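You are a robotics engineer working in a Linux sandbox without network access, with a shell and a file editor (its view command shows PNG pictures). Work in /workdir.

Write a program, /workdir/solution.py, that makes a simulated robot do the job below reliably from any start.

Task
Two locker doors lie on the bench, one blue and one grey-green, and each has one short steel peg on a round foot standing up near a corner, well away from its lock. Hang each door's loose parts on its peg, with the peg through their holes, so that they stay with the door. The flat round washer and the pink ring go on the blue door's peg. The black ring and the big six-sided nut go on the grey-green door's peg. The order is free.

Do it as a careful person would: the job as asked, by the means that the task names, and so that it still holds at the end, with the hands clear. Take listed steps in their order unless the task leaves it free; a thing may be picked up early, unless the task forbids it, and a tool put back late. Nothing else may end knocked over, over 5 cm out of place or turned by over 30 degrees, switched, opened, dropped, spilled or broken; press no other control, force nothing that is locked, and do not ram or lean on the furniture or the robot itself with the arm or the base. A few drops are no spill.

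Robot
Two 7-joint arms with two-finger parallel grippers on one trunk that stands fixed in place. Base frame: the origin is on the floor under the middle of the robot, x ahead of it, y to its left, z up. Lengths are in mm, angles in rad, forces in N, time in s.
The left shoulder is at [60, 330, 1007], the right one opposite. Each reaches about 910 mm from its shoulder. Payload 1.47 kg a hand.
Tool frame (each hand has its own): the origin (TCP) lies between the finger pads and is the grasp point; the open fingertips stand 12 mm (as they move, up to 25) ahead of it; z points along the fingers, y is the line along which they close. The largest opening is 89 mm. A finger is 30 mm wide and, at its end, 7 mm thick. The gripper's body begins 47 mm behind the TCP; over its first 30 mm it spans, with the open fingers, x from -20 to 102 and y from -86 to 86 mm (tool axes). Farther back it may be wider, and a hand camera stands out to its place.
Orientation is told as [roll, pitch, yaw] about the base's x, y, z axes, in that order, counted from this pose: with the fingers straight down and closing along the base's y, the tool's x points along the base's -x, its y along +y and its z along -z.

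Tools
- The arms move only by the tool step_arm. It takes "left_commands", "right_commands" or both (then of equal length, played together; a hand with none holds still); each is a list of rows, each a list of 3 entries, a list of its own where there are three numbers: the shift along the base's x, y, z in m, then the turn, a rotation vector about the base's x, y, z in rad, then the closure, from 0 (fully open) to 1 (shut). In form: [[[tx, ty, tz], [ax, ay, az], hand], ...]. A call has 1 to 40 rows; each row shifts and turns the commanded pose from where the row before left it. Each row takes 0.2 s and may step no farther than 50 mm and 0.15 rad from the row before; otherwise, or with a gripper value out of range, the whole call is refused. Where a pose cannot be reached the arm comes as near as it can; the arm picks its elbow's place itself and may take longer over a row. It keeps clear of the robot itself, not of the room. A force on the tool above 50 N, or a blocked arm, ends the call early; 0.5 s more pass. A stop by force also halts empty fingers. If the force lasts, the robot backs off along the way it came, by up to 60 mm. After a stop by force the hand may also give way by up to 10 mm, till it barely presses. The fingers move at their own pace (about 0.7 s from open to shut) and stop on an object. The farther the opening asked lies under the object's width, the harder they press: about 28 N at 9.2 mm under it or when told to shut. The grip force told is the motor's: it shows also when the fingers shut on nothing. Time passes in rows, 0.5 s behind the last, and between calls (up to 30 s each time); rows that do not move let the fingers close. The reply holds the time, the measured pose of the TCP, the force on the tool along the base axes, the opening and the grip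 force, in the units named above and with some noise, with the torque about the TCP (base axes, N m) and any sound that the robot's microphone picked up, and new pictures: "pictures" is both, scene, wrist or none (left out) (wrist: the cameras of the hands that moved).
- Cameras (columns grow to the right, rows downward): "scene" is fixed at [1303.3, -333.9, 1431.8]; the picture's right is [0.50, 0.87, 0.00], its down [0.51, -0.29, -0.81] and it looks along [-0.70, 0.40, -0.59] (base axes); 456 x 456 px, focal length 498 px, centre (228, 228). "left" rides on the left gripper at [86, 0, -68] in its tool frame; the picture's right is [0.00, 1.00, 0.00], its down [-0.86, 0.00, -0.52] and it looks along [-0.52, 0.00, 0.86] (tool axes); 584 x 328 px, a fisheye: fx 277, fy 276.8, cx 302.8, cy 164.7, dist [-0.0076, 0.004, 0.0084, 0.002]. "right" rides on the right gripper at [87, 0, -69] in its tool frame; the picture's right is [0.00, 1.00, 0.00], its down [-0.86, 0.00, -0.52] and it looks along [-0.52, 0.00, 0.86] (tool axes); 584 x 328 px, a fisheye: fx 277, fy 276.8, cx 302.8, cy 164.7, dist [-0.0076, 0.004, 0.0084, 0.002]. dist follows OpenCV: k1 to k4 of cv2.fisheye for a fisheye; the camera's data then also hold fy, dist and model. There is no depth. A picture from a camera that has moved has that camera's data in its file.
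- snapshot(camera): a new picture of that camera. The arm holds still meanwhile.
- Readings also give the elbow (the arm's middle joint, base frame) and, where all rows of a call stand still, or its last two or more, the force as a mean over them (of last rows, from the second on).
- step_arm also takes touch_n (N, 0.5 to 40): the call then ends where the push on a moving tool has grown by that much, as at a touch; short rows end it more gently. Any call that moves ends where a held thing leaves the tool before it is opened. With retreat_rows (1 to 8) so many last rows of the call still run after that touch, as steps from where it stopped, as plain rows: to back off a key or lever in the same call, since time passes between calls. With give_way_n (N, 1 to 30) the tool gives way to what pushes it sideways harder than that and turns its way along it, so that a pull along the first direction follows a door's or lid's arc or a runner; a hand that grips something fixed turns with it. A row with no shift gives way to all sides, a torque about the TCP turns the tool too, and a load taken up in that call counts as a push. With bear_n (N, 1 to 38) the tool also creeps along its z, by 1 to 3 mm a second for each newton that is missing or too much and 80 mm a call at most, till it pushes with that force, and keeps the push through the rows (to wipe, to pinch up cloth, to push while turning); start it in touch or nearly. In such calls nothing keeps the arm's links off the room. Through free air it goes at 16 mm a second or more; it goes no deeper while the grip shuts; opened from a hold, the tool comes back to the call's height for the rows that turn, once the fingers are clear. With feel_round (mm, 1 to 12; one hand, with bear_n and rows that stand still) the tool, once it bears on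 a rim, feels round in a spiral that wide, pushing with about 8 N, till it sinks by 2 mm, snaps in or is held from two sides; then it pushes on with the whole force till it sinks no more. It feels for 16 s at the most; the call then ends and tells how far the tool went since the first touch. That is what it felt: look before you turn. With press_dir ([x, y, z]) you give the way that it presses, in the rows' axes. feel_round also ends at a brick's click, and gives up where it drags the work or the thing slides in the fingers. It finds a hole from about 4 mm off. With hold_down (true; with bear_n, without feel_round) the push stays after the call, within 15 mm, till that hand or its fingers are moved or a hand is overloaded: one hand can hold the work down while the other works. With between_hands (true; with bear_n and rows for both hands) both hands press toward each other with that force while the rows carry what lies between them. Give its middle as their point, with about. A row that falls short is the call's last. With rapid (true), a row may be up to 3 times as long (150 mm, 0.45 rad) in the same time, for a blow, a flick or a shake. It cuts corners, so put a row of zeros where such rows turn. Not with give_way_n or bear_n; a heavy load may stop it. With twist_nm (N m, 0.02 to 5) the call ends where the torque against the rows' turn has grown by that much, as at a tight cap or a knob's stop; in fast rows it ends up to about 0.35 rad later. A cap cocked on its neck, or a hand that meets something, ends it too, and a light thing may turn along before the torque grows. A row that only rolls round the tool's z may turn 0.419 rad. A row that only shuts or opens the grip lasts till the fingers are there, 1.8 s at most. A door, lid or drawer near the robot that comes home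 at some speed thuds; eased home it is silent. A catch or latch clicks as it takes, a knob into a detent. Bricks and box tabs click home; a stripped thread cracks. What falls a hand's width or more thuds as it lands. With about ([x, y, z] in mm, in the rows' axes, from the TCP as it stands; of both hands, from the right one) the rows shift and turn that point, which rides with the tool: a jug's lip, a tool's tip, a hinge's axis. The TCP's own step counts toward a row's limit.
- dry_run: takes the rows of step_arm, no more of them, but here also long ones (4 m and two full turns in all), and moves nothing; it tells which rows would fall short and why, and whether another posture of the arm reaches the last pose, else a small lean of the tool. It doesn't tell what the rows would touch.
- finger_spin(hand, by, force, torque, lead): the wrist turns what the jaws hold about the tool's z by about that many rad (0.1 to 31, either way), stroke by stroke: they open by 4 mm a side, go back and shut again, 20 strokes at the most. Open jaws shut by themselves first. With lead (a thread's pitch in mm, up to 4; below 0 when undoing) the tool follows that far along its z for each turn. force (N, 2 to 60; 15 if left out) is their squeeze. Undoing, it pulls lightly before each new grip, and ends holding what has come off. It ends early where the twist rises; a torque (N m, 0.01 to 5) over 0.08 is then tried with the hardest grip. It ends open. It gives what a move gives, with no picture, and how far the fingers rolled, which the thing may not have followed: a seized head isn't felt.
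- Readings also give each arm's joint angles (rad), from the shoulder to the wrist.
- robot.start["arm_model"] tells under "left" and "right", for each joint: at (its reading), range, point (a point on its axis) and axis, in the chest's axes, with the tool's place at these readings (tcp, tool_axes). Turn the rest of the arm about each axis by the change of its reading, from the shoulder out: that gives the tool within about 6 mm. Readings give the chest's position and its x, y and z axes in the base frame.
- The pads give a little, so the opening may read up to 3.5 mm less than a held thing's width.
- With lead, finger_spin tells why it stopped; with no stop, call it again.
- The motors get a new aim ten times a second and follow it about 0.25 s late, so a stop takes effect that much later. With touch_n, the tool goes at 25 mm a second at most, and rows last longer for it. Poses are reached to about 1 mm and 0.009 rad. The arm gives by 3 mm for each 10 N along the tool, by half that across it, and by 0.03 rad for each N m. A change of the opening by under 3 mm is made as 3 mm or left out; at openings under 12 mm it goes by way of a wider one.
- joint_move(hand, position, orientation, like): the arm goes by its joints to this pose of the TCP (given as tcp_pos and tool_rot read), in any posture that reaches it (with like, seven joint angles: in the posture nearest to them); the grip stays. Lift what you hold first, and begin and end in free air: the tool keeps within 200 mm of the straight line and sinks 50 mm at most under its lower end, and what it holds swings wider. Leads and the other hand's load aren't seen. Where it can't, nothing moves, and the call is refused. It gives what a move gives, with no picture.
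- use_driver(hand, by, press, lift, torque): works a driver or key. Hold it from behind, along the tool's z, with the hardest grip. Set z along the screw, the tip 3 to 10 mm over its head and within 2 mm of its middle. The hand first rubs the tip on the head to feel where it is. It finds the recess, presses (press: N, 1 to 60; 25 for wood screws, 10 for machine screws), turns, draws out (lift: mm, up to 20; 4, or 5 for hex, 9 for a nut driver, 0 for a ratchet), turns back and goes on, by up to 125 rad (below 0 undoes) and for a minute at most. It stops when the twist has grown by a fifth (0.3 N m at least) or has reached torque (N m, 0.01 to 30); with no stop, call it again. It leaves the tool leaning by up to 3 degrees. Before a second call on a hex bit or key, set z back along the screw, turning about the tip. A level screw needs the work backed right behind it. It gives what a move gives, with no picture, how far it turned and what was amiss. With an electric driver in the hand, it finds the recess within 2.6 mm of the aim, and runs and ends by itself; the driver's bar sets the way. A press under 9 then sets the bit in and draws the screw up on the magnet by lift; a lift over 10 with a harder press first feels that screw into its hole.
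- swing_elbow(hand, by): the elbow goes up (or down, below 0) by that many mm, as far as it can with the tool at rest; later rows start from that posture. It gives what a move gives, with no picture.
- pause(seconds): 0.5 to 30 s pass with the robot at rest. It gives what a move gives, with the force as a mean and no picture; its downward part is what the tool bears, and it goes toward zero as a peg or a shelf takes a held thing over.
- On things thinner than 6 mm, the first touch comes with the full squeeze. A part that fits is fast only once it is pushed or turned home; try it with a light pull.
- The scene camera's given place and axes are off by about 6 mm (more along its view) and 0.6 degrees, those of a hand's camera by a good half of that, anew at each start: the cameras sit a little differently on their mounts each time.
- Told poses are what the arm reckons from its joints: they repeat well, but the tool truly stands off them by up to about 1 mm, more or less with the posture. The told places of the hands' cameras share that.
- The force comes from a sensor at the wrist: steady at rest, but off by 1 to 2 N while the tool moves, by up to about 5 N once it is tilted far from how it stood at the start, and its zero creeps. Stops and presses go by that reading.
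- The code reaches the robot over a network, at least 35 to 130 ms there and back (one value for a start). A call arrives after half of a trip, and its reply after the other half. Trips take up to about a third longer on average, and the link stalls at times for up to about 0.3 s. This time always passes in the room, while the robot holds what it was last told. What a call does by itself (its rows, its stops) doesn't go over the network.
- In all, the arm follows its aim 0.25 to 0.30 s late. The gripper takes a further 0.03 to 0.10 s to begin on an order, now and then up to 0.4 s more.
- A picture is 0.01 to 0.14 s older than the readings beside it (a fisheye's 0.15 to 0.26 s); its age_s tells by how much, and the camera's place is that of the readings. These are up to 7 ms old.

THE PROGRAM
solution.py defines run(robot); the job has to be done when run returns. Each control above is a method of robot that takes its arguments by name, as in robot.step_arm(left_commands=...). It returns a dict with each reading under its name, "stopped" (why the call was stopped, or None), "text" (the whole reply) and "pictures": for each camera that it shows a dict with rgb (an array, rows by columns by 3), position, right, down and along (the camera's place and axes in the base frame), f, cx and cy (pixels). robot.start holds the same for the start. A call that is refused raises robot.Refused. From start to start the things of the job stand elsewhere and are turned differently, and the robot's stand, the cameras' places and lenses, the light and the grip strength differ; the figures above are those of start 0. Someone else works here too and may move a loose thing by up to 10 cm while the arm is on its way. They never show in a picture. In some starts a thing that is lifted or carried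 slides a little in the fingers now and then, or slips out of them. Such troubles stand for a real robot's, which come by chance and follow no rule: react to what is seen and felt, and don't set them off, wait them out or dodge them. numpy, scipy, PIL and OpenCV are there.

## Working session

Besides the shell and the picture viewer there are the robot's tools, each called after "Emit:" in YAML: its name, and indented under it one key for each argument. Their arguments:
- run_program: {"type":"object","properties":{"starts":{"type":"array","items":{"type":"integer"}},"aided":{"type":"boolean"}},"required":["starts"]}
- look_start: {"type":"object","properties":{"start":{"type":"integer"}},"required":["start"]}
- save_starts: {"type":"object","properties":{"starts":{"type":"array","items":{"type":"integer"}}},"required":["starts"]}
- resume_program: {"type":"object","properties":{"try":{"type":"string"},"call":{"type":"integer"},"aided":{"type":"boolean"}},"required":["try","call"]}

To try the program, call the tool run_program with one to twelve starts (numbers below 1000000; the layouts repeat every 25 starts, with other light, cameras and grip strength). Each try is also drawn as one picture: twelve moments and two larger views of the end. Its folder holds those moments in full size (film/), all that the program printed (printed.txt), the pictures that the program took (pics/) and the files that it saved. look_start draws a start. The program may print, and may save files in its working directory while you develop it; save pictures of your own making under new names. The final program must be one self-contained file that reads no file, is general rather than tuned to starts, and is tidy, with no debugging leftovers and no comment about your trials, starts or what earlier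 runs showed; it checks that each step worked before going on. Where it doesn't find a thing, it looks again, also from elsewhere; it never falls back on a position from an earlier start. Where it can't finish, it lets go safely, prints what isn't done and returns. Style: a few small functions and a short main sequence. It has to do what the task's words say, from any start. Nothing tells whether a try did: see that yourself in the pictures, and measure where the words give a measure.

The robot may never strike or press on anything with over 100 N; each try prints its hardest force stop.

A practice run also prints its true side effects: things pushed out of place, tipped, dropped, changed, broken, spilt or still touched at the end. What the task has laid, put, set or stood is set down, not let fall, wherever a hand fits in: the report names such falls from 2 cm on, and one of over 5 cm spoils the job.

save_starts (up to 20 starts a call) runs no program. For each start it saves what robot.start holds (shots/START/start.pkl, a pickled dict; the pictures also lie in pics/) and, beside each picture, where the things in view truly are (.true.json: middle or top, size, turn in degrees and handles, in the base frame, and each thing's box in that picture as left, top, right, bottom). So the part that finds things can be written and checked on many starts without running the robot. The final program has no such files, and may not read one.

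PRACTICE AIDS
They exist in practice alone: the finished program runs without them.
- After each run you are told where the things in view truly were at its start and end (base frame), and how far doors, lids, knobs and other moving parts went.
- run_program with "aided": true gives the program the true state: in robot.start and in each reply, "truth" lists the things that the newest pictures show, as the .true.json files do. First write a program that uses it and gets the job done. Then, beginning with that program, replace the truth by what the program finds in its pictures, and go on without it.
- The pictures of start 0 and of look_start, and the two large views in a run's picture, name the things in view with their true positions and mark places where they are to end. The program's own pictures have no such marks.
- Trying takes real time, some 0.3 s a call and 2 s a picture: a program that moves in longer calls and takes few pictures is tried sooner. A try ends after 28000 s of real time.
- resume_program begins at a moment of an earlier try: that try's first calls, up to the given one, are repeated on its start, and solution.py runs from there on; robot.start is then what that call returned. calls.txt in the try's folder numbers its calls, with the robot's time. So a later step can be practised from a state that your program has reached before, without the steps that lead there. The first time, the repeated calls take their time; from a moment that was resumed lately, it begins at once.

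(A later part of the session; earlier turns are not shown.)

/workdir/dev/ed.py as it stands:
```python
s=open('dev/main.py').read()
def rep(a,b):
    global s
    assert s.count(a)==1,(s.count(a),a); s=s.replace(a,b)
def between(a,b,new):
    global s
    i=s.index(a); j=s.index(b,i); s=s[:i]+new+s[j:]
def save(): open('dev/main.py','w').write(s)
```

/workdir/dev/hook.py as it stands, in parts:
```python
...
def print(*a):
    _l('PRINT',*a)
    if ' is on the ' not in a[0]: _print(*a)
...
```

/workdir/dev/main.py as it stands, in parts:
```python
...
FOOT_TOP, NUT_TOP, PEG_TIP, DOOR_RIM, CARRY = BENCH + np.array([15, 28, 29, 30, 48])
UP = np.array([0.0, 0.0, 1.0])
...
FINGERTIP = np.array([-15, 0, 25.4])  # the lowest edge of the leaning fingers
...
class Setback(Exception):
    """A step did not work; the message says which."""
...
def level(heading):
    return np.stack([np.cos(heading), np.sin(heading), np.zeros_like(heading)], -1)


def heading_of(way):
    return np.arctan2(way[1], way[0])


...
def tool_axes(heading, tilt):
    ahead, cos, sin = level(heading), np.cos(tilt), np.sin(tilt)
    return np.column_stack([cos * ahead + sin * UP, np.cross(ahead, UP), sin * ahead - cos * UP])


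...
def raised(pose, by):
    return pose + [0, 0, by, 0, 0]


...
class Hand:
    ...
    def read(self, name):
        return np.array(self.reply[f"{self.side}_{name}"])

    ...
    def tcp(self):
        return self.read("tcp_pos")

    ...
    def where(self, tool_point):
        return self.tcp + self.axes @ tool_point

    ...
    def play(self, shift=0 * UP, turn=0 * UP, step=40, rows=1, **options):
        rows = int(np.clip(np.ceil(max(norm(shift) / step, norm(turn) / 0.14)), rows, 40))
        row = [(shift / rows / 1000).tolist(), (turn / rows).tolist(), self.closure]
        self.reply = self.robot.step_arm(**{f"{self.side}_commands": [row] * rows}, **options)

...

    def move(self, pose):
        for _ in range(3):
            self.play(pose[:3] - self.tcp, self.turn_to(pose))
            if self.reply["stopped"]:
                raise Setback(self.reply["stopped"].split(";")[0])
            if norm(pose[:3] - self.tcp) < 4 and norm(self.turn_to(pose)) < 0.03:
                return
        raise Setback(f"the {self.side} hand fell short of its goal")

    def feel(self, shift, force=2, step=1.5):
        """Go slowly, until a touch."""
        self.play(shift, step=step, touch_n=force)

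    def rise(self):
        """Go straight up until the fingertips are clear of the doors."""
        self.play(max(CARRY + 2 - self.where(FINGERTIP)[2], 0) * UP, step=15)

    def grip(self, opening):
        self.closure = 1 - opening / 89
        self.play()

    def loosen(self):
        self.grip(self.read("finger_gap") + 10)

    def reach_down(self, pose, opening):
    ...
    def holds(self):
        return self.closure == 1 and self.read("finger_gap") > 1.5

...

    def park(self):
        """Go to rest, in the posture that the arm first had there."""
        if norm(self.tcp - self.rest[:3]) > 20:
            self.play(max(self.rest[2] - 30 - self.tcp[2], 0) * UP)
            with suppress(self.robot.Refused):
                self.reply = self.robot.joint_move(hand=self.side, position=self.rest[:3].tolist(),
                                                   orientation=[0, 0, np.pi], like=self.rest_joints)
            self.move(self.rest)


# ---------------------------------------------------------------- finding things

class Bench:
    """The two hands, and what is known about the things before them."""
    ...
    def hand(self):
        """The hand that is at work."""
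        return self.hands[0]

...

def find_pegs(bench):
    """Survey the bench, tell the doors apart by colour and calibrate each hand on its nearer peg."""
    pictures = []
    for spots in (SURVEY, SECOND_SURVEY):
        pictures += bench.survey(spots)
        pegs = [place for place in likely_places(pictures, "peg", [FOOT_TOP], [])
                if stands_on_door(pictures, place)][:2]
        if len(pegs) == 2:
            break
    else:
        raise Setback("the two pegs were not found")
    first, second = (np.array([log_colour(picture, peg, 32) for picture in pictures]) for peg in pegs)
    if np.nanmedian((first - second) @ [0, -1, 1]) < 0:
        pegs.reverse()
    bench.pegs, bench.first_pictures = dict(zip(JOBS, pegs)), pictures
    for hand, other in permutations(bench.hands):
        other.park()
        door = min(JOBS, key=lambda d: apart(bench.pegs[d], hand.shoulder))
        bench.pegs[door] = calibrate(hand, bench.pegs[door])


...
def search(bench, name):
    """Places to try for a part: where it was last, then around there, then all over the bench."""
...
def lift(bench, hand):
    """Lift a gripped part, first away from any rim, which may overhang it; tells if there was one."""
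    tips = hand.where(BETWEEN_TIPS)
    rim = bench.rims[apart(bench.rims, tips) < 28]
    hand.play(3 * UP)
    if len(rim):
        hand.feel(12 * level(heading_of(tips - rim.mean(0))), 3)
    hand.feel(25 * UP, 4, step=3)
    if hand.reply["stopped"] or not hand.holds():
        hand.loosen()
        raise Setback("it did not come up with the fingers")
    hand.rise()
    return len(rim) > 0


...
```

```bash
cd /workdir && cat > dev/wash.py <<'E'
import re,glob,sys,numpy as np
for f in sorted(glob.glob('runs/0*/log.txt')):
    L=open(f).read().split('\n')
    for i,l in enumerate(L):
        if l.startswith('PICK washer'):
            prev=None
            for l2 in L[i+1:i+16]:
                if l2.startswith('PICK'): break
                m=re.match(r'\s+([\d.]+) ([lr]) tcp (\[.*?\]) rot (\[.*?\]) gap ([\d.]+) F (\[.*?\])',l2)
                if not m: continue
                w=re.search(r'was\((-?\d+),(-?\d+),(\d+) y(-?\d+)',l2)
                cur=(eval(m[3]),eval(m[4]),float(m[5]),eval(m[6]),w and [int(x) for x in w.groups()])
                if prev and prev[2]>38 and cur[2]<36 and prev[4]:
                    t,r,_,F,w0=prev; h=r[2]+np.pi; d=np.array(w0[:2])-t[:2]
                    print(f[5:-8],m[2],'z',t[2],'->',cur[0][2],'F',F[2],cur[3][2],'gap',cur[2],'rel',round((w0[3]-np.degrees(h))%45),'off',np.round([d@[np.cos(h),np.sin(h)],d@[-np.sin(h),np.cos(h)]],1),'wz',w0[2],'rot',r[:2], 'FAIL' if cur[2]<20 else '')
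                    break
                prev=cur
E
python3 dev/wash.py | tail -70
```

```text
014_start26 l z 804.0 -> 804.7 F -0.3 1.2 gap 32.0 rel 12 off [-2.6  1.3] wz 780 rot [0.0, -0.0] 
014_start28 l z 804.3 -> 804.9 F 0.6 1.7 gap 32.8 rel 8 off [0.  1.1] wz 780 rot [0.0, 0.01] 
014_start29 l z 804.1 -> 805.0 F 0.4 2.9 gap 31.7 rel 16 off [-1.6 -0. ] wz 780 rot [0.0, 0.0] 
014_start32 l z 804.2 -> 804.9 F 0.3 2.0 gap 32.0 rel 33 off [0.1 2.4] wz 780 rot [0.0, 0.0] 
015_start35 l z 804.4 -> 805.1 F 0.1 2.3 gap 30.5 rel 23 off [-0.  -1.6] wz 780 rot [0.0, -0.0] 
015_start36 l z 803.8 -> 804.9 F -0.2 1.6 gap 30.4 rel 26 off [-0.3  1.8] wz 780 rot [-0.0, 0.0] 
015_start37 l z 804.0 -> 804.8 F 0.3 1.7 gap 32.8 rel 44 off [0.9 1.1] wz 780 rot [0.0, 0.0] 
015_start39 l z 803.8 -> 804.3 F -0.1 1.4 gap 32.8 rel 4 off [ 0.7 -2.3] wz 780 rot [0.0, 0.0] 
015_start40 l z 803.8 -> 804.9 F 0.1 2.3 gap 32.0 rel 31 off [ 1.5 -0.2] wz 780 rot [0.0, 0.0] 
015_start41 l z 804.2 -> 804.9 F 0.4 1.7 gap 32.9 rel 2 off [1.8 1.4] wz 780 rot [-0.0, -0.0] 
016_start36 l z 803.9 -> 804.6 F 0.1 1.9 gap 30.4 rel 24 off [-0.4  1.4] wz 780 rot [0.0, -0.0] 
016_start41 l z 804.2 -> 805.1 F 0.4 2.7 gap 32.9 rel 2 off [1.4 1.3] wz 780 rot [-0.0, -0.0] 
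016_start41 l z 804.4 -> 805.3 F 0.0 1.7 gap 32.9 rel 2 off [1.7 1.2] wz 780 rot [0.0, 0.0] 
016_start41 l z 804.3 -> 805.3 F 0.0 1.7 gap 30.7 rel 13 off [2.2 1.8] wz 780 rot [0.0, -0.0] 
016_start42 l z 803.6 -> 804.5 F 0.2 2.0 gap 32.7 rel 38 off [-1.  2.] wz 780 rot [-0.0, 0.0] 
016_start42 l z 825.7 -> 825.7 F -0.1 -0.1 gap 32.4 rel 9 off [-0.6  0.8] wz 810 rot [0.0, 0.0] 
016_start43 l z 804.3 -> 805.2 F 0.4 1.9 gap 30.4 rel 23 off [0.1 1.1] wz 780 rot [0.0, 0.0] 
016_start43 l z 804.4 -> 805.3 F -0.1 1.4 gap 32.0 rel 13 off [-0.7 -0.4] wz 780 rot [0.0, -0.0] 
017_start25 l z 804.1 -> 804.9 F 0.5 1.8 gap 32.3 rel 35 off [1.5 0.5] wz 780 rot [-0.0, 0.0] 
017_start27 l z 804.1 -> 804.8 F 0.4 2.7 gap 32.4 rel 10 off [-0.1  1.7] wz 780 rot [-0.0, -0.0] 
017_start27 l z 804.0 -> 804.7 F 1.1 2.7 gap 32.0 rel 13 off [-1.   1.8] wz 780 rot [0.0, 0.0] 
017_start33 l z 804.3 -> 805.0 F 0.2 1.7 gap 30.7 rel 30 off [0.4 1.2] wz 780 rot [-0.0, 0.0] 
018_start25 l z 804.3 -> 805.0 F 0.7 2.1 gap 32.3 rel 35 off [2.8 0.5] wz 780 rot [-0.0, 0.0] 
018_start25 l z 804.3 -> 805.3 F 0.3 2.1 gap 31.6 rel 31 off [1.5 2.3] wz 780 rot [-0.0, 0.0] 
018_start25 l z 804.3 -> 805.2 F 0.6 1.6 gap 30.4 rel 23 off [1.3 1.9] wz 780 rot [0.0, -0.0] 
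018_start27 l z 804.3 -> 805.4 F 0.5 3.3 gap 30.2 rel 16 off [-0.7  2.4] wz 780 rot [0.0, 0.0] 
018_start27 l z 804.4 -> 805.1 F 0.8 2.6 gap 30.2 rel 23 off [-1.5  0.4] wz 780 rot [0.0, 0.0] 
018_start27 l z 804.4 -> 805.3 F 0.8 2.6 gap 30.2 rel 22 off [-1.7  0.3] wz 780 rot [0.0, 0.0] 
018_start27 l z 825.1 -> 825.0 F 0.9 1.0 gap 30.2 rel 16 off [0.9 2.1] wz 810 rot [0.0, -0.0] 
018_start33 l z 803.4 -> 804.6 F 0.1 1.9 gap 30.4 rel 30 off [-0.4  1.3] wz 780 rot [0.0, 0.0] 
019_start27 l z 804.2 -> 805.1 F 1.1 2.9 gap 30.2 rel 25 off [0.1 1.5] wz 780 rot [0.0, 0.0] 
019_start27 l z 807.4 -> 808.3 F 0.9 2.7 gap 30.2 rel 23 off [-0.4  1.7] wz 783 rot [0.0, 0.0] 
019_start27 l z 804.6 -> 805.2 F 0.8 2.4 gap 30.2 rel 20 off [-0.3  1.7] wz 780 rot [0.0, -0.0] 
019_start27 l z 804.3 -> 805.2 F 0.9 2.5 gap 31.0 rel 17 off [1.2 1.9] wz 780 rot [0.0, 0.0] 
019_start44 l z 804.2 -> 805.2 F 0.0 2.7 gap 32.8 rel 5 off [-0.7  2.9] wz 780 rot [-0.0, 0.0] 
019_start44 l z 804.4 -> 805.3 F 1.4 3.2 gap 30.5 rel 23 off [-1.3  1.5] wz 780 rot [-0.0, 0.0] 
019_start55 l z 804.1 -> 805.2 F -0.1 1.7 gap 30.4 rel 20 off [0.2 2.3] wz 780 rot [-0.0, 0.0] 
019_start55 l z 804.1 -> 804.8 F -0.1 1.4 gap 32.3 rel 9 off [-2.2 -2. ] wz 780 rot [0.0, 0.0] 
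020_start52 l z 804.1 -> 804.8 F 0.1 2.3 gap 31.7 rel 16 off [1.9 0.5] wz 780 rot [0.0, -0.0] 
020_start53 l z 804.3 -> 805.0 F -0.2 1.5 gap 32.9 rel 42 off [1.2 0.2] wz 780 rot [-0.0, -0.0] 
020_start56 l z 804.1 -> 807.1 F 0.1 1.4 gap 0.0 rel 19 off [1.9 1.1] wz 780 rot [0.0, -0.0] FAIL
020_start56 l z 804.1 -> 807.2 F -0.3 1.4 gap 0.0 rel 19 off [0.5 0.5] wz 780 rot [0.0, 0.0] FAIL
020_start56 l z 804.1 -> 805.2 F 0.2 1.2 gap 30.4 rel 19 off [0.4 1.5] wz 780 rot [0.0, 0.0] 
020_start57 l z 805.5 -> 806.0 F 0.3 2.6 gap 32.0 rel 33 off [ 0.8 -1.1] wz 780 rot [-0.0, 0.0] 
020_start59 l z 804.5 -> 805.2 F 0.0 2.5 gap 30.4 rel 25 off [1.1 0.5] wz 780 rot [0.0, -0.01] 
020_start63 l z 804.1 -> 804.9 F 0.4 2.0 gap 32.4 rel 34 off [ 0.7 -0.2] wz 780 rot [0.0, 0.0] 
020_start69 l z 804.2 -> 804.9 F 0.5 1.8 gap 32.8 rel 5 off [-2.2 -0.1] wz 780 rot [-0.0, 0.0] 
020_start69 l z 807.3 -> 808.1 F 0.4 2.1 gap 32.8 rel 5 off [-0.3 -2.1] wz 783 rot [0.01, 0.01] 
020_start69 l z 807.1 -> 807.9 F 0.5 2.1 gap 32.8 rel 42 off [-0.5 -2.5] wz 783 rot [0.0, -0.0] 
```

```bash
cd /workdir && cp dev/main.py dev/main_v4.py && python3 - <<'E'
import sys
sys.path.insert(0,'dev')
from ed import *
import ed
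ed.rep('''    def move(self, pose):
        for _ in range(3):
            self.play(''','''    def move_by_joints(self, pose):
        """Go to a pose high over the bench, in the posture nearest to the arm's first one at rest."""
        self.play(max(self.rest[2] - 30 - self.tcp[2], 0) * UP)
        orientation = Rotation.from_matrix(tool_axes(*pose[3:]) * [-1, 1, -1]).as_euler("xyz")
        with suppress(self.robot.Refused):
            self.reply = self.robot.joint_move(hand=self.side, position=pose[:3].tolist(),
                                               orientation=orientation.tolist(), like=self.rest_joints)

    def move(self, pose):
        for attempt in range(4):
            if attempt == 2:  # the shoulder may have wound itself up to its limit
                self.move_by_joints(self.rest)
                self.move_by_joints(raised(pose, 70))
            self.play(''')
ed.between('''    def rise(self):''','''    def grip(self''','''    def rise(self):
        """Go straight up until the fingertips are clear of the doors; let go of what resists."""
        clear = self.tcp + max(CARRY + 2 - self.where(FINGERTIP)[2], 0) * UP
        if self.holds() and clear[2] > self.tcp[2] + 10:
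            self.play(2 * UP)
            self.feel(clear - self.tcp, 5, step=4)
            if self.reply["stopped"]:
                self.loosen()
        self.play(clear - self.tcp, step=15)

''')
ed.between('''    def park(self):''','''

# ---------------------------------------------------------------- finding''','''    def park(self):
        if norm(self.tcp - self.rest[:3]) > 20:
            self.move_by_joints(self.rest)
            self.move(self.rest)
''')
ed.between('''    hand.play(3 * UP)
    if len(rim):''','''    return len(rim) > 0''','''    if len(rim):
        hand.play(3 * UP)
        hand.feel(12 * level(heading_of(tips - rim.mean(0))), 3)
    hand.rise()
    if not hand.holds():
        raise Setback("it did not come up with the fingers")
''')
ed.rep('''        find_pegs(bench)
        find_parts''','''        try:
            find_pegs(bench)
        except Setback:  # a door may have been moved meanwhile
            find_pegs(bench)
        find_parts''')
ed.save()
E
cat dev/main.py dev/hook.py > solution.py; python3 -c "import solution"
```

```text
(no output)
```

Emit:
run_program:
  starts: [50,53,10,11,12,14]
  aided: true

```text
start 50: the program ran to its end; ended at 1528 s after 803 calls; force stops 0; side effects: none; picture: runs/021_start50/film.png
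truly, at the start (base frame, mm): washer middle [722.0, 383.0, 781.0], turned 85.0 degrees; blue locker door's stay stud middle [754.0, 145.0, 796.0], turned -90.0 degrees; handle ring middle [624.0, 8.0, 786.0], turned -152.0 degrees; black handle ring middle [850.0, -165.0, 786.0], turned -94.0 degrees; teal locker door's stay stud middle [754.0, -325.0, 796.0], turned -90.0 degrees; big nut middle [692.0, -120.0, 786.0], turned -154.0 degrees
truly, at the end (base frame, mm): blue locker door's stay stud middle [754.0, 145.0, 796.0], turned -90.0 degrees; handle ring middle [754.0, 146.0, 804.0], turned -148.0 degrees; black handle ring middle [790.0, -198.0, 794.0], turned -110.0 degrees; teal locker door's stay stud middle [754.0, -325.0, 796.0], turned -90.0 degrees; big nut middle [790.0, -198.0, 786.0], turned 130.0 degrees; near latch rod of the teal locker door middle [756.0, -483.0, 793.0], slid to 0.0 (shut 0.0, open 16.0)
truly, parts that move: near latch rod of the teal locker door slides from 0 (shut) to 16 (open) mm: 0 at the start, 0 to 0 on the way, 0 at the end; middle bench drawer slides from 0 (shut) to 328 (open) mm: 0 at the start, 0 to 0 on the way, 0 at the end; near latch rod of the blue locker door slides from 0 (shut) to 16 (open) mm: 0 at the start, 0 to 0 on the way, 0 at the end; right bench drawer slides from 0 (shut) to 328 (open) mm: 0 at the start, 0 to 0 on the way, 0 at the end; far latch rod of the teal locker door slides from 0 (shut) to 16 (open) mm: 0 at the start, 0 to 0 on the way, 0 at the end; latch spindle of the blue locker door turns from 0 (shut) to 60 (open) degrees: 0 at the start, 0 to 0 on the way, 0 at the end; far latch rod of the blue locker door slides from 0 (shut) to 16 (open) mm: -0 at the start, -0 to -0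 on the way, 0 at the end; left bench drawer slides from 0 (shut) to 328 (open) mm: 0 at the start, 0 to 0 on the way, 0 at the end
Setback with the black ring: it did not go onto the peg.
Setback with the nut: it was not found.
Setback with the nut: it was not found.
Setback with the nut: it was not found.
Setback with the black ring: it lay on something and may be held askew.
Setback with the black ring: it lay on something and may be held askew.
Setback with the black ring: it lay on something and may be held askew.
Setback with the black ring: it lay on something and may be held askew.
Setback with the black ring: it lay on something and may be held askew.
Setback with the black ring: it lay on something and may be held askew.
Setback with the black ring: it lay on something and may be held askew.
Setback with the black ring: it lay on something and may be held askew.
Setback with the black ring: it lay on something and may be held askew.
Setback with the black ring: it lay on something and may be held askew.
Setback with the black ring: it lay on something and may be held askew.
Setback with the black ring: the black ring is not where it was expected.
Setback with the black ring: it lay on something and may be held askew.
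Setback with the black ring: it lay on something and may be held askew.
Setback with the black ring: it lay on something and may be held askew.
The nut is NOT seen on the grey-green door's peg.
The black ring is NOT seen on the grey-green door's peg.
TRUE washer [0, 0] z795 t0 | pink ring [0, 1] z798 t0 | nut [36, 127] z780 t0 | black ring [36, 127] z787 t1

start 53: the program ran to its end; ended at 2543 s after 1549 calls; force stops 0; side effects: none; picture: runs/021_start53/film.png
truly, at the start (base frame, mm): washer middle [691.0, 162.0, 781.0], turned -142.0 degrees; blue locker door's stay stud middle [620.0, 53.0, 796.0], turned -90.0 degrees; handle ring middle [583.0, -253.0, 786.0], turned 119.0 degrees; black handle ring middle [929.0, -218.0, 786.0], turned -167.0 degrees; teal locker door's stay stud middle [620.0, -417.0, 796.0], turned -90.0 degrees; big nut middle [500.0, -285.0, 786.0], turned -174.0 degrees; near latch rod of the blue locker door middle [622.0, -105.0, 793.0], slid to 0.0 (shut 0.0, open 16.0); slotted screw middle [660.0, -547.0, 822.0], turned 90.0 degrees; blue locker door middle [760.0, -32.0, 795.0], turned -90.0 degrees; near latch rod of the teal locker door middle [622.0, -575.0, 793.0], slid to 0.0 (shut 0.0, open 16.0); latch spindle of the blue locker door middle [760.0, -77.0, 809.0], turned to 0.0 degrees (shut 0.0, open 60.0); middle bench drawer middle [640.0, -240.0, 650.0], slid to 0.0 (shut 0.0, open 328.0); teal locker door middle [760.0, -502.0, 795.0], turned -90.0 degrees; lock cover middle [760.0, -547.0, 804.0], turned -90.0 degrees
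truly, at the end (base frame, mm): washer middle [620.0, 53.0, 796.0], turned -153.0 degrees; blue locker door's stay stud middle [620.0, 53.0, 796.0], turned -90.0 degrees; handle ring middle [620.0, 54.0, 804.0], turned 155.0 degrees; black handle ring middle [621.0, -418.0, 801.0], turned 170.0 degrees; teal locker door's stay stud middle [620.0, -417.0, 796.0], turned -90.0 degrees; big nut middle [658.0, -292.0, 786.0], turned -176.0 degrees; slotted screw middle [660.0, -547.0, 822.0], turned 90.0 degrees; near latch rod of the teal locker door middle [622.0, -575.0, 793.0], slid to 0.0 (shut 0.0, open 16.0); lock cover middle [760.0, -547.0, 804.0], turned -90.0 degrees; teal locker door middle [760.0, -502.0, 795.0], turned -90.0 degrees
truly, parts that move: near latch rod of the blue locker door slides from 0 (shut) to 16 (open) mm: 0 at the start, 0 to 0 on the way, 0 at the end; near latch rod of the teal locker door slides from 0 (shut) to 16 (open) mm: 0 at the start, 0 to 0 on the way, 0 at the end; latch spindle of the blue locker door turns from 0 (shut) to 60 (open) degrees: 0 at the start, 0 to 0 on the way, 0 at the end; middle bench drawer slides from 0 (shut) to 328 (open) mm: 0 at the start, 0 to 0 on the way, 0 at the end; right bench drawer slides from 0 (shut) to 328 (open) mm: 0 at the start, 0 to 0 on the way, 0 at the end; far latch rod of the teal locker door slides from 0 (shut) to 16 (open) mm: 0 at the start, 0 to 0 on the way, 0 at the end; far latch rod of the blue locker door slides from 0 (shut) to 16 (open) mm: -0 at the start, -0 to -0 on the way, 0 at the end; left bench drawer slides from 0 (shut) to 328 (open) mm: 0 at the start, 0 to 0 on the way, 0 at the end
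Setback with the washer: the fingers did not get it.
Setback with the black ring: it did not come up with the fingers.
Setback with the black ring: it had to be drawn nearer.
Setback with the nut: there was no room for the fingers.
Setback with the nut: it did not go onto the peg.
Setback with the nut: it did not go onto the peg.
Setback with the nut: it did not go onto the peg.
Setback with the nut: it did not go onto the peg.
Setback with the nut: it did not go onto the peg.
Setback with the nut: it did not go onto the peg.
Setback with the nut: it did not go onto the peg.
Setback with the nut: it did not go onto the peg.
Setback with the nut: it did not go onto the peg.
Setback with the nut: it did not go onto the peg.
Setback with the nut: it did not go onto the peg.
Setback with the nut: it did not go onto the peg.
Setback with the nut: it did not go onto the peg.
Setback with the nut: it did not go onto the peg.
The nut is NOT seen on the grey-green door's peg.
TRUE washer [0, 0] z795 t0 | pink ring [0, 1] z798 t0 | nut [38, 125] z780 t0 | black ring [1, -1] z795 t0

start 10: the program ran to its end; ended at 431 s after 227 calls; force stops 0; side effects: none; picture: runs/021_start10/film.png
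truly, at the start (base frame, mm): washer middle [618.0, 264.0, 781.0], turned -118.0 degrees; blue locker door's stay stud middle [670.0, 97.0, 796.0], turned -90.0 degrees; handle ring middle [643.0, -177.0, 786.0], turned -20.0 degrees; black handle ring middle [808.0, -179.0, 786.0], turned -75.0 degrees; teal locker door's stay stud middle [670.0, -373.0, 796.0], turned -90.0 degrees; big nut middle [604.0, -275.0, 786.0], turned -126.0 degrees; near latch rod of the blue locker door middle [672.0, -61.0, 793.0], slid to 0.0 (shut 0.0, open 16.0); latch spindle of the blue locker door middle [810.0, -33.0, 809.0], turned to 0.0 degrees (shut 0.0, open 60.0); blue locker door middle [810.0, 12.0, 795.0], turned -90.0 degrees
truly, at the end (base frame, mm): washer middle [669.0, 98.0, 796.0], turned -133.0 degrees; blue locker door's stay stud middle [670.0, 97.0, 796.0], turned -90.0 degrees; handle ring middle [668.0, 99.0, 804.0], turned -57.0 degrees; black handle ring middle [669.0, -371.0, 801.0], turned -171.0 degrees; teal locker door's stay stud middle [670.0, -373.0, 796.0], turned -90.0 degrees; big nut middle [669.0, -371.0, 801.0], turned -171.0 degrees; near latch rod of the teal locker door middle [672.0, -531.0, 793.0], slid to 0.0 (shut 0.0, open 16.0); slotted screw middle [710.0, -503.0, 822.0], turned 90.0 degrees; lock cover middle [810.0, -503.0, 804.0], turned -90.0 degrees; teal locker door middle [810.0, -458.0, 795.0], turned -90.0 degrees
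truly, parts that move: near latch rod of the blue locker door slides from 0 (shut) to 16 (open) mm: 0 at the start, 0 to 0 on the way, 0 at the end; latch spindle of the blue locker door turns from 0 (shut) to 60 (open) degrees: 0 at the start, 0 to 0 on the way, 0 at the end; near latch rod of the teal locker door slides from 0 (shut) to 16 (open) mm: 0 at the start, 0 to 0 on the way, 0 at the end; right bench drawer slides from 0 (shut) to 328 (open) mm: 0 at the start, 0 to 0 on the way, 0 at the end; middle bench drawer slides from 0 (shut) to 328 (open) mm: 0 at the start, 0 to 0 on the way, 0 at the end; far latch rod of the teal locker door slides from 0 (shut) to 16 (open) mm: 0 at the start, 0 to 0 on the way, -0 at the end; far latch rod of the blue locker door slides from 0 (shut) to 16 (open) mm: -0 at the start, -0 to -0 on the way, 0 at the end; left bench drawer slides from 0 (shut) to 328 (open) mm: 0 at the start, 0 to 0 on the way, 0 at the end
Setback with the washer: the fingers did not get it.
TRUE washer [-1, 1] z795 t0 | pink ring [-2, 2] z798 t0 | nut [-1, 2] z795 t0 | black ring [-1, 2] z795 t0

start 11: the program ran to its end; ended at 371 s after 189 calls; force stops 0; side effects: none; picture: runs/021_start11/film.png
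truly, at the start (base frame, mm): washer middle [734.0, 435.0, 781.0], turned -100.0 degrees; blue locker door's stay stud middle [670.0, 162.0, 796.0], turned -90.0 degrees; handle ring middle [685.0, -193.0, 786.0], turned -17.0 degrees; black handle ring middle [860.0, -134.0, 786.0], turned 75.0 degrees; teal locker door's stay stud middle [670.0, -308.0, 796.0], turned -90.0 degrees; big nut middle [569.0, -172.0, 786.0], turned -131.0 degrees; near latch rod of the blue locker door middle [672.0, 4.0, 793.0], slid to 0.0 (shut 0.0, open 16.0); latch spindle of the blue locker door middle [810.0, 32.0, 809.0], turned to 0.0 degrees (shut 0.0, open 60.0)
truly, at the end (base frame, mm): washer middle [670.0, 162.0, 796.0], turned -127.0 degrees; blue locker door's stay stud middle [670.0, 162.0, 796.0], turned -90.0 degrees; handle ring middle [669.0, 163.0, 804.0], turned 16.0 degrees; black handle ring middle [671.0, -306.0, 801.0], turned 63.0 degrees; teal locker door's stay stud middle [670.0, -308.0, 796.0], turned -90.0 degrees; big nut middle [671.0, -306.0, 801.0], turned -117.0 degrees; near latch rod of the teal locker door middle [672.0, -466.0, 793.0], slid to 0.0 (shut 0.0, open 16.0); slotted screw middle [710.0, -438.0, 822.0], turned 90.0 degrees; lock cover middle [810.0, -438.0, 804.0], turned -90.0 degrees; teal locker door middle [810.0, -393.0, 795.0], turned -90.0 degrees
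truly, parts that move: near latch rod of the blue locker door slides from 0 (shut) to 16 (open) mm: 0 at the start, 0 to 0 on the way, 0 at the end; latch spindle of the blue locker door turns from 0 (shut) to 60 (open) degrees: 0 at the start, 0 to 0 on the way, 0 at the end; near latch rod of the teal locker door slides from 0 (shut) to 16 (open) mm: 0 at the start, 0 to 0 on the way, 0 at the end; right bench drawer slides from 0 (shut) to 328 (open) mm: 0 at the start, 0 to 0 on the way, 0 at the end; far latch rod of the teal locker door slides from 0 (shut) to 16 (open) mm: 0 at the start, 0 to 0 on the way, 0 at the end; middle bench drawer slides from 0 (shut) to 328 (open) mm: 0 at the start, 0 to 0 on the way, 0 at the end; far latch rod of the blue locker door slides from 0 (shut) to 16 (open) mm: -0 at the start, -0 to -0 on the way, 0 at the end; left bench drawer slides from 0 (shut) to 328 (open) mm: 0 at the start, 0 to 0 on the way, 0 at the end
TRUE washer [0, 0] z795 t0 | pink ring [-1, 1] z798 t0 | nut [1, 2] z795 t0 | black ring [1, 2] z795 t0

start 12: the program ran to its end; ended at 571 s after 305 calls; force stops 0; side effects: none; picture: runs/021_start12/film.png
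truly, at the start (base frame, mm): washer middle [670.0, 274.0, 781.0], turned 128.0 degrees; blue locker door's stay stud middle [620.0, 140.0, 796.0], turned -90.0 degrees; handle ring middle [707.0, -203.0, 786.0], turned -55.0 degrees; black handle ring middle [800.0, -166.0, 786.0], turned -150.0 degrees; teal locker door's stay stud middle [620.0, -330.0, 796.0], turned -90.0 degrees; big nut middle [505.0, -148.0, 786.0], turned -125.0 degrees; slotted screw middle [660.0, -460.0, 822.0], turned 90.0 degrees; near latch rod of the teal locker door middle [622.0, -488.0, 793.0], slid to 0.0 (shut 0.0, open 16.0); teal locker door middle [760.0, -415.0, 795.0], turned -90.0 degrees; lock cover middle [760.0, -460.0, 804.0], turned -90.0 degrees; near latch rod of the blue locker door middle [622.0, -18.0, 793.0], slid to 0.0 (shut 0.0, open 16.0); middle bench drawer middle [640.0, -240.0, 650.0], slid to 0.0 (shut 0.0, open 328.0); latch spindle of the blue locker door middle [760.0, 10.0, 809.0], turned to 0.0 degrees (shut 0.0, open 60.0); blue locker door middle [760.0, 55.0, 795.0], turned -90.0 degrees; far latch rod of the teal locker door middle [898.0, -488.0, 793.0], slid to 0.0 (shut 0.0, open 16.0); far latch rod of the blue locker door middle [898.0, -18.0, 793.0], slid to -0.0 (shut 0.0, open 16.0)
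truly, at the end (base frame, mm): washer middle [619.0, 139.0, 796.0], turned 114.0 degrees; blue locker door's stay stud middle [620.0, 140.0, 796.0], turned -90.0 degrees; handle ring middle [620.0, 139.0, 804.0], turned 9.0 degrees; black handle ring middle [621.0, -328.0, 801.0], turned 179.0 degrees; teal locker door's stay stud middle [620.0, -330.0, 796.0], turned -90.0 degrees; big nut middle [621.0, -328.0, 801.0], turned -121.0 degrees; near latch rod of the teal locker door middle [622.0, -488.0, 793.0], slid to 0.0 (shut 0.0, open 16.0); slotted screw middle [660.0, -460.0, 822.0], turned 90.0 degrees; lock cover middle [760.0, -460.0, 804.0], turned -90.0 degrees; teal locker door middle [760.0, -415.0, 795.0], turned -90.0 degrees
truly, parts that move: near latch rod of the teal locker door slides from 0 (shut) to 16 (open) mm: 0 at the start, 0 to 0 on the way, 0 at the end; near latch rod of the blue locker door slides from 0 (shut) to 16 (open) mm: 0 at the start, 0 to 0 on the way, 0 at the end; middle bench drawer slides from 0 (shut) to 328 (open) mm: 0 at the start, 0 to 0 on the way, 0 at the end; latch spindle of the blue locker door turns from 0 (shut) to 60 (open) degrees: 0 at the start, 0 to 0 on the way, 0 at the end; far latch rod of the teal locker door slides from 0 (shut) to 16 (open) mm: 0 at the start, 0 to 0 on the way, 0 at the end; far latch rod of the blue locker door slides from 0 (shut) to 16 (open) mm: -0 at the start, -0 to -0 on the way, 0 at the end; right bench drawer slides from 0 (shut) to 328 (open) mm: 0 at the start, 0 to 0 on the way, 0 at the end; nuts drawer slides from 0 (shut) to 131 (open) mm: 0 at the start, 0 to 0 on the way, 0 at the end
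Setback with the pink ring: stopped in row 4 (right hand): the held thing left the tool.
Setback with the nut: stopped in row 5 (right hand): the held thing left the tool.
Setback with the nut: there was no room for the fingers.
Setback with the nut: the fingers did not get it.
TRUE washer [-1, -1] z795 t0 | pink ring [0, -1] z798 t0 | nut [1, 2] z795 t0 | black ring [1, 2] z795 t0

start 14: the program ran to its end; ended at 437 s after 231 calls; force stops 0; side effects: none; picture: runs/021_start14/film.png
truly, at the start (base frame, mm): washer middle [677.0, 497.0, 781.0], turned -70.0 degrees; blue locker door's stay stud middle [670.0, 126.0, 796.0], turned -90.0 degrees; handle ring middle [628.0, -158.0, 786.0], turned 172.0 degrees; black handle ring middle [857.0, -237.0, 786.0], turned 35.0 degrees; teal locker door's stay stud middle [670.0, -344.0, 796.0], turned -90.0 degrees; big nut middle [667.0, -246.0, 786.0], turned 46.0 degrees; slotted screw middle [710.0, -474.0, 822.0], turned 90.0 degrees; near latch rod of the teal locker door middle [672.0, -502.0, 793.0], slid to 0.0 (shut 0.0, open 16.0); near latch rod of the blue locker door middle [672.0, -32.0, 793.0], slid to 0.0 (shut 0.0, open 16.0); teal locker door middle [810.0, -429.0, 795.0], turned -90.0 degrees; lock cover middle [810.0, -474.0, 804.0], turned -90.0 degrees; middle bench drawer middle [690.0, -240.0, 650.0], slid to 0.0 (shut 0.0, open 328.0); latch spindle of the blue locker door middle [810.0, -4.0, 809.0], turned to 0.0 degrees (shut 0.0, open 60.0); blue locker door middle [810.0, 41.0, 795.0], turned -90.0 degrees
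truly, at the end (base frame, mm): washer middle [669.0, 125.0, 796.0], turned -86.0 degrees; blue locker door's stay stud middle [670.0, 126.0, 796.0], turned -90.0 degrees; handle ring middle [669.0, 126.0, 804.0], turned -165.0 degrees; black handle ring middle [669.0, -343.0, 801.0], turned 7.0 degrees; teal locker door's stay stud middle [670.0, -344.0, 796.0], turned -90.0 degrees; big nut middle [669.0, -343.0, 801.0], turned 127.0 degrees; near latch rod of the teal locker door middle [672.0, -502.0, 793.0], slid to 0.0 (shut 0.0, open 16.0); slotted screw middle [710.0, -474.0, 822.0], turned 90.0 degrees; lock cover middle [810.0, -474.0, 804.0], turned -90.0 degrees; teal locker door middle [810.0, -429.0, 795.0], turned -90.0 degrees
truly, parts that move: near latch rod of the teal locker door slides from 0 (shut) to 16 (open) mm: 0 at the start, 0 to 0 on the way, 0 at the end; near latch rod of the blue locker door slides from 0 (shut) to 16 (open) mm: 0 at the start, 0 to 0 on the way, 0 at the end; middle bench drawer slides from 0 (shut) to 328 (open) mm: 0 at the start, 0 to 0 on the way, 0 at the end; latch spindle of the blue locker door turns from 0 (shut) to 60 (open) degrees: 0 at the start, 0 to 0 on the way, 0 at the end; far latch rod of the teal locker door slides from 0 (shut) to 16 (open) mm: 0 at the start, 0 to 0 on the way, 0 at the end; far latch rod of the blue locker door slides from 0 (shut) to 16 (open) mm: -0 at the start, -0 to -0 on the way, 0 at the end; left bench drawer slides from 0 (shut) to 328 (open) mm: 0 at the start, 0 to 0 on the way, 0 at the end; vice jaw slides from 0 (shut) to 80 (open) mm: 0 at the start, 0 to 0 on the way, 0 at the end
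Setback with the washer: stopped in row 4 (left hand): the held thing left the tool.
Setback with the washer: it did not come up with the fingers.
TRUE washer [-1, -1] z795 t0 | pink ring [-1, 0] z798 t0 | nut [-1, 1] z795 t0 | black ring [-1, 1] z795 t0
```

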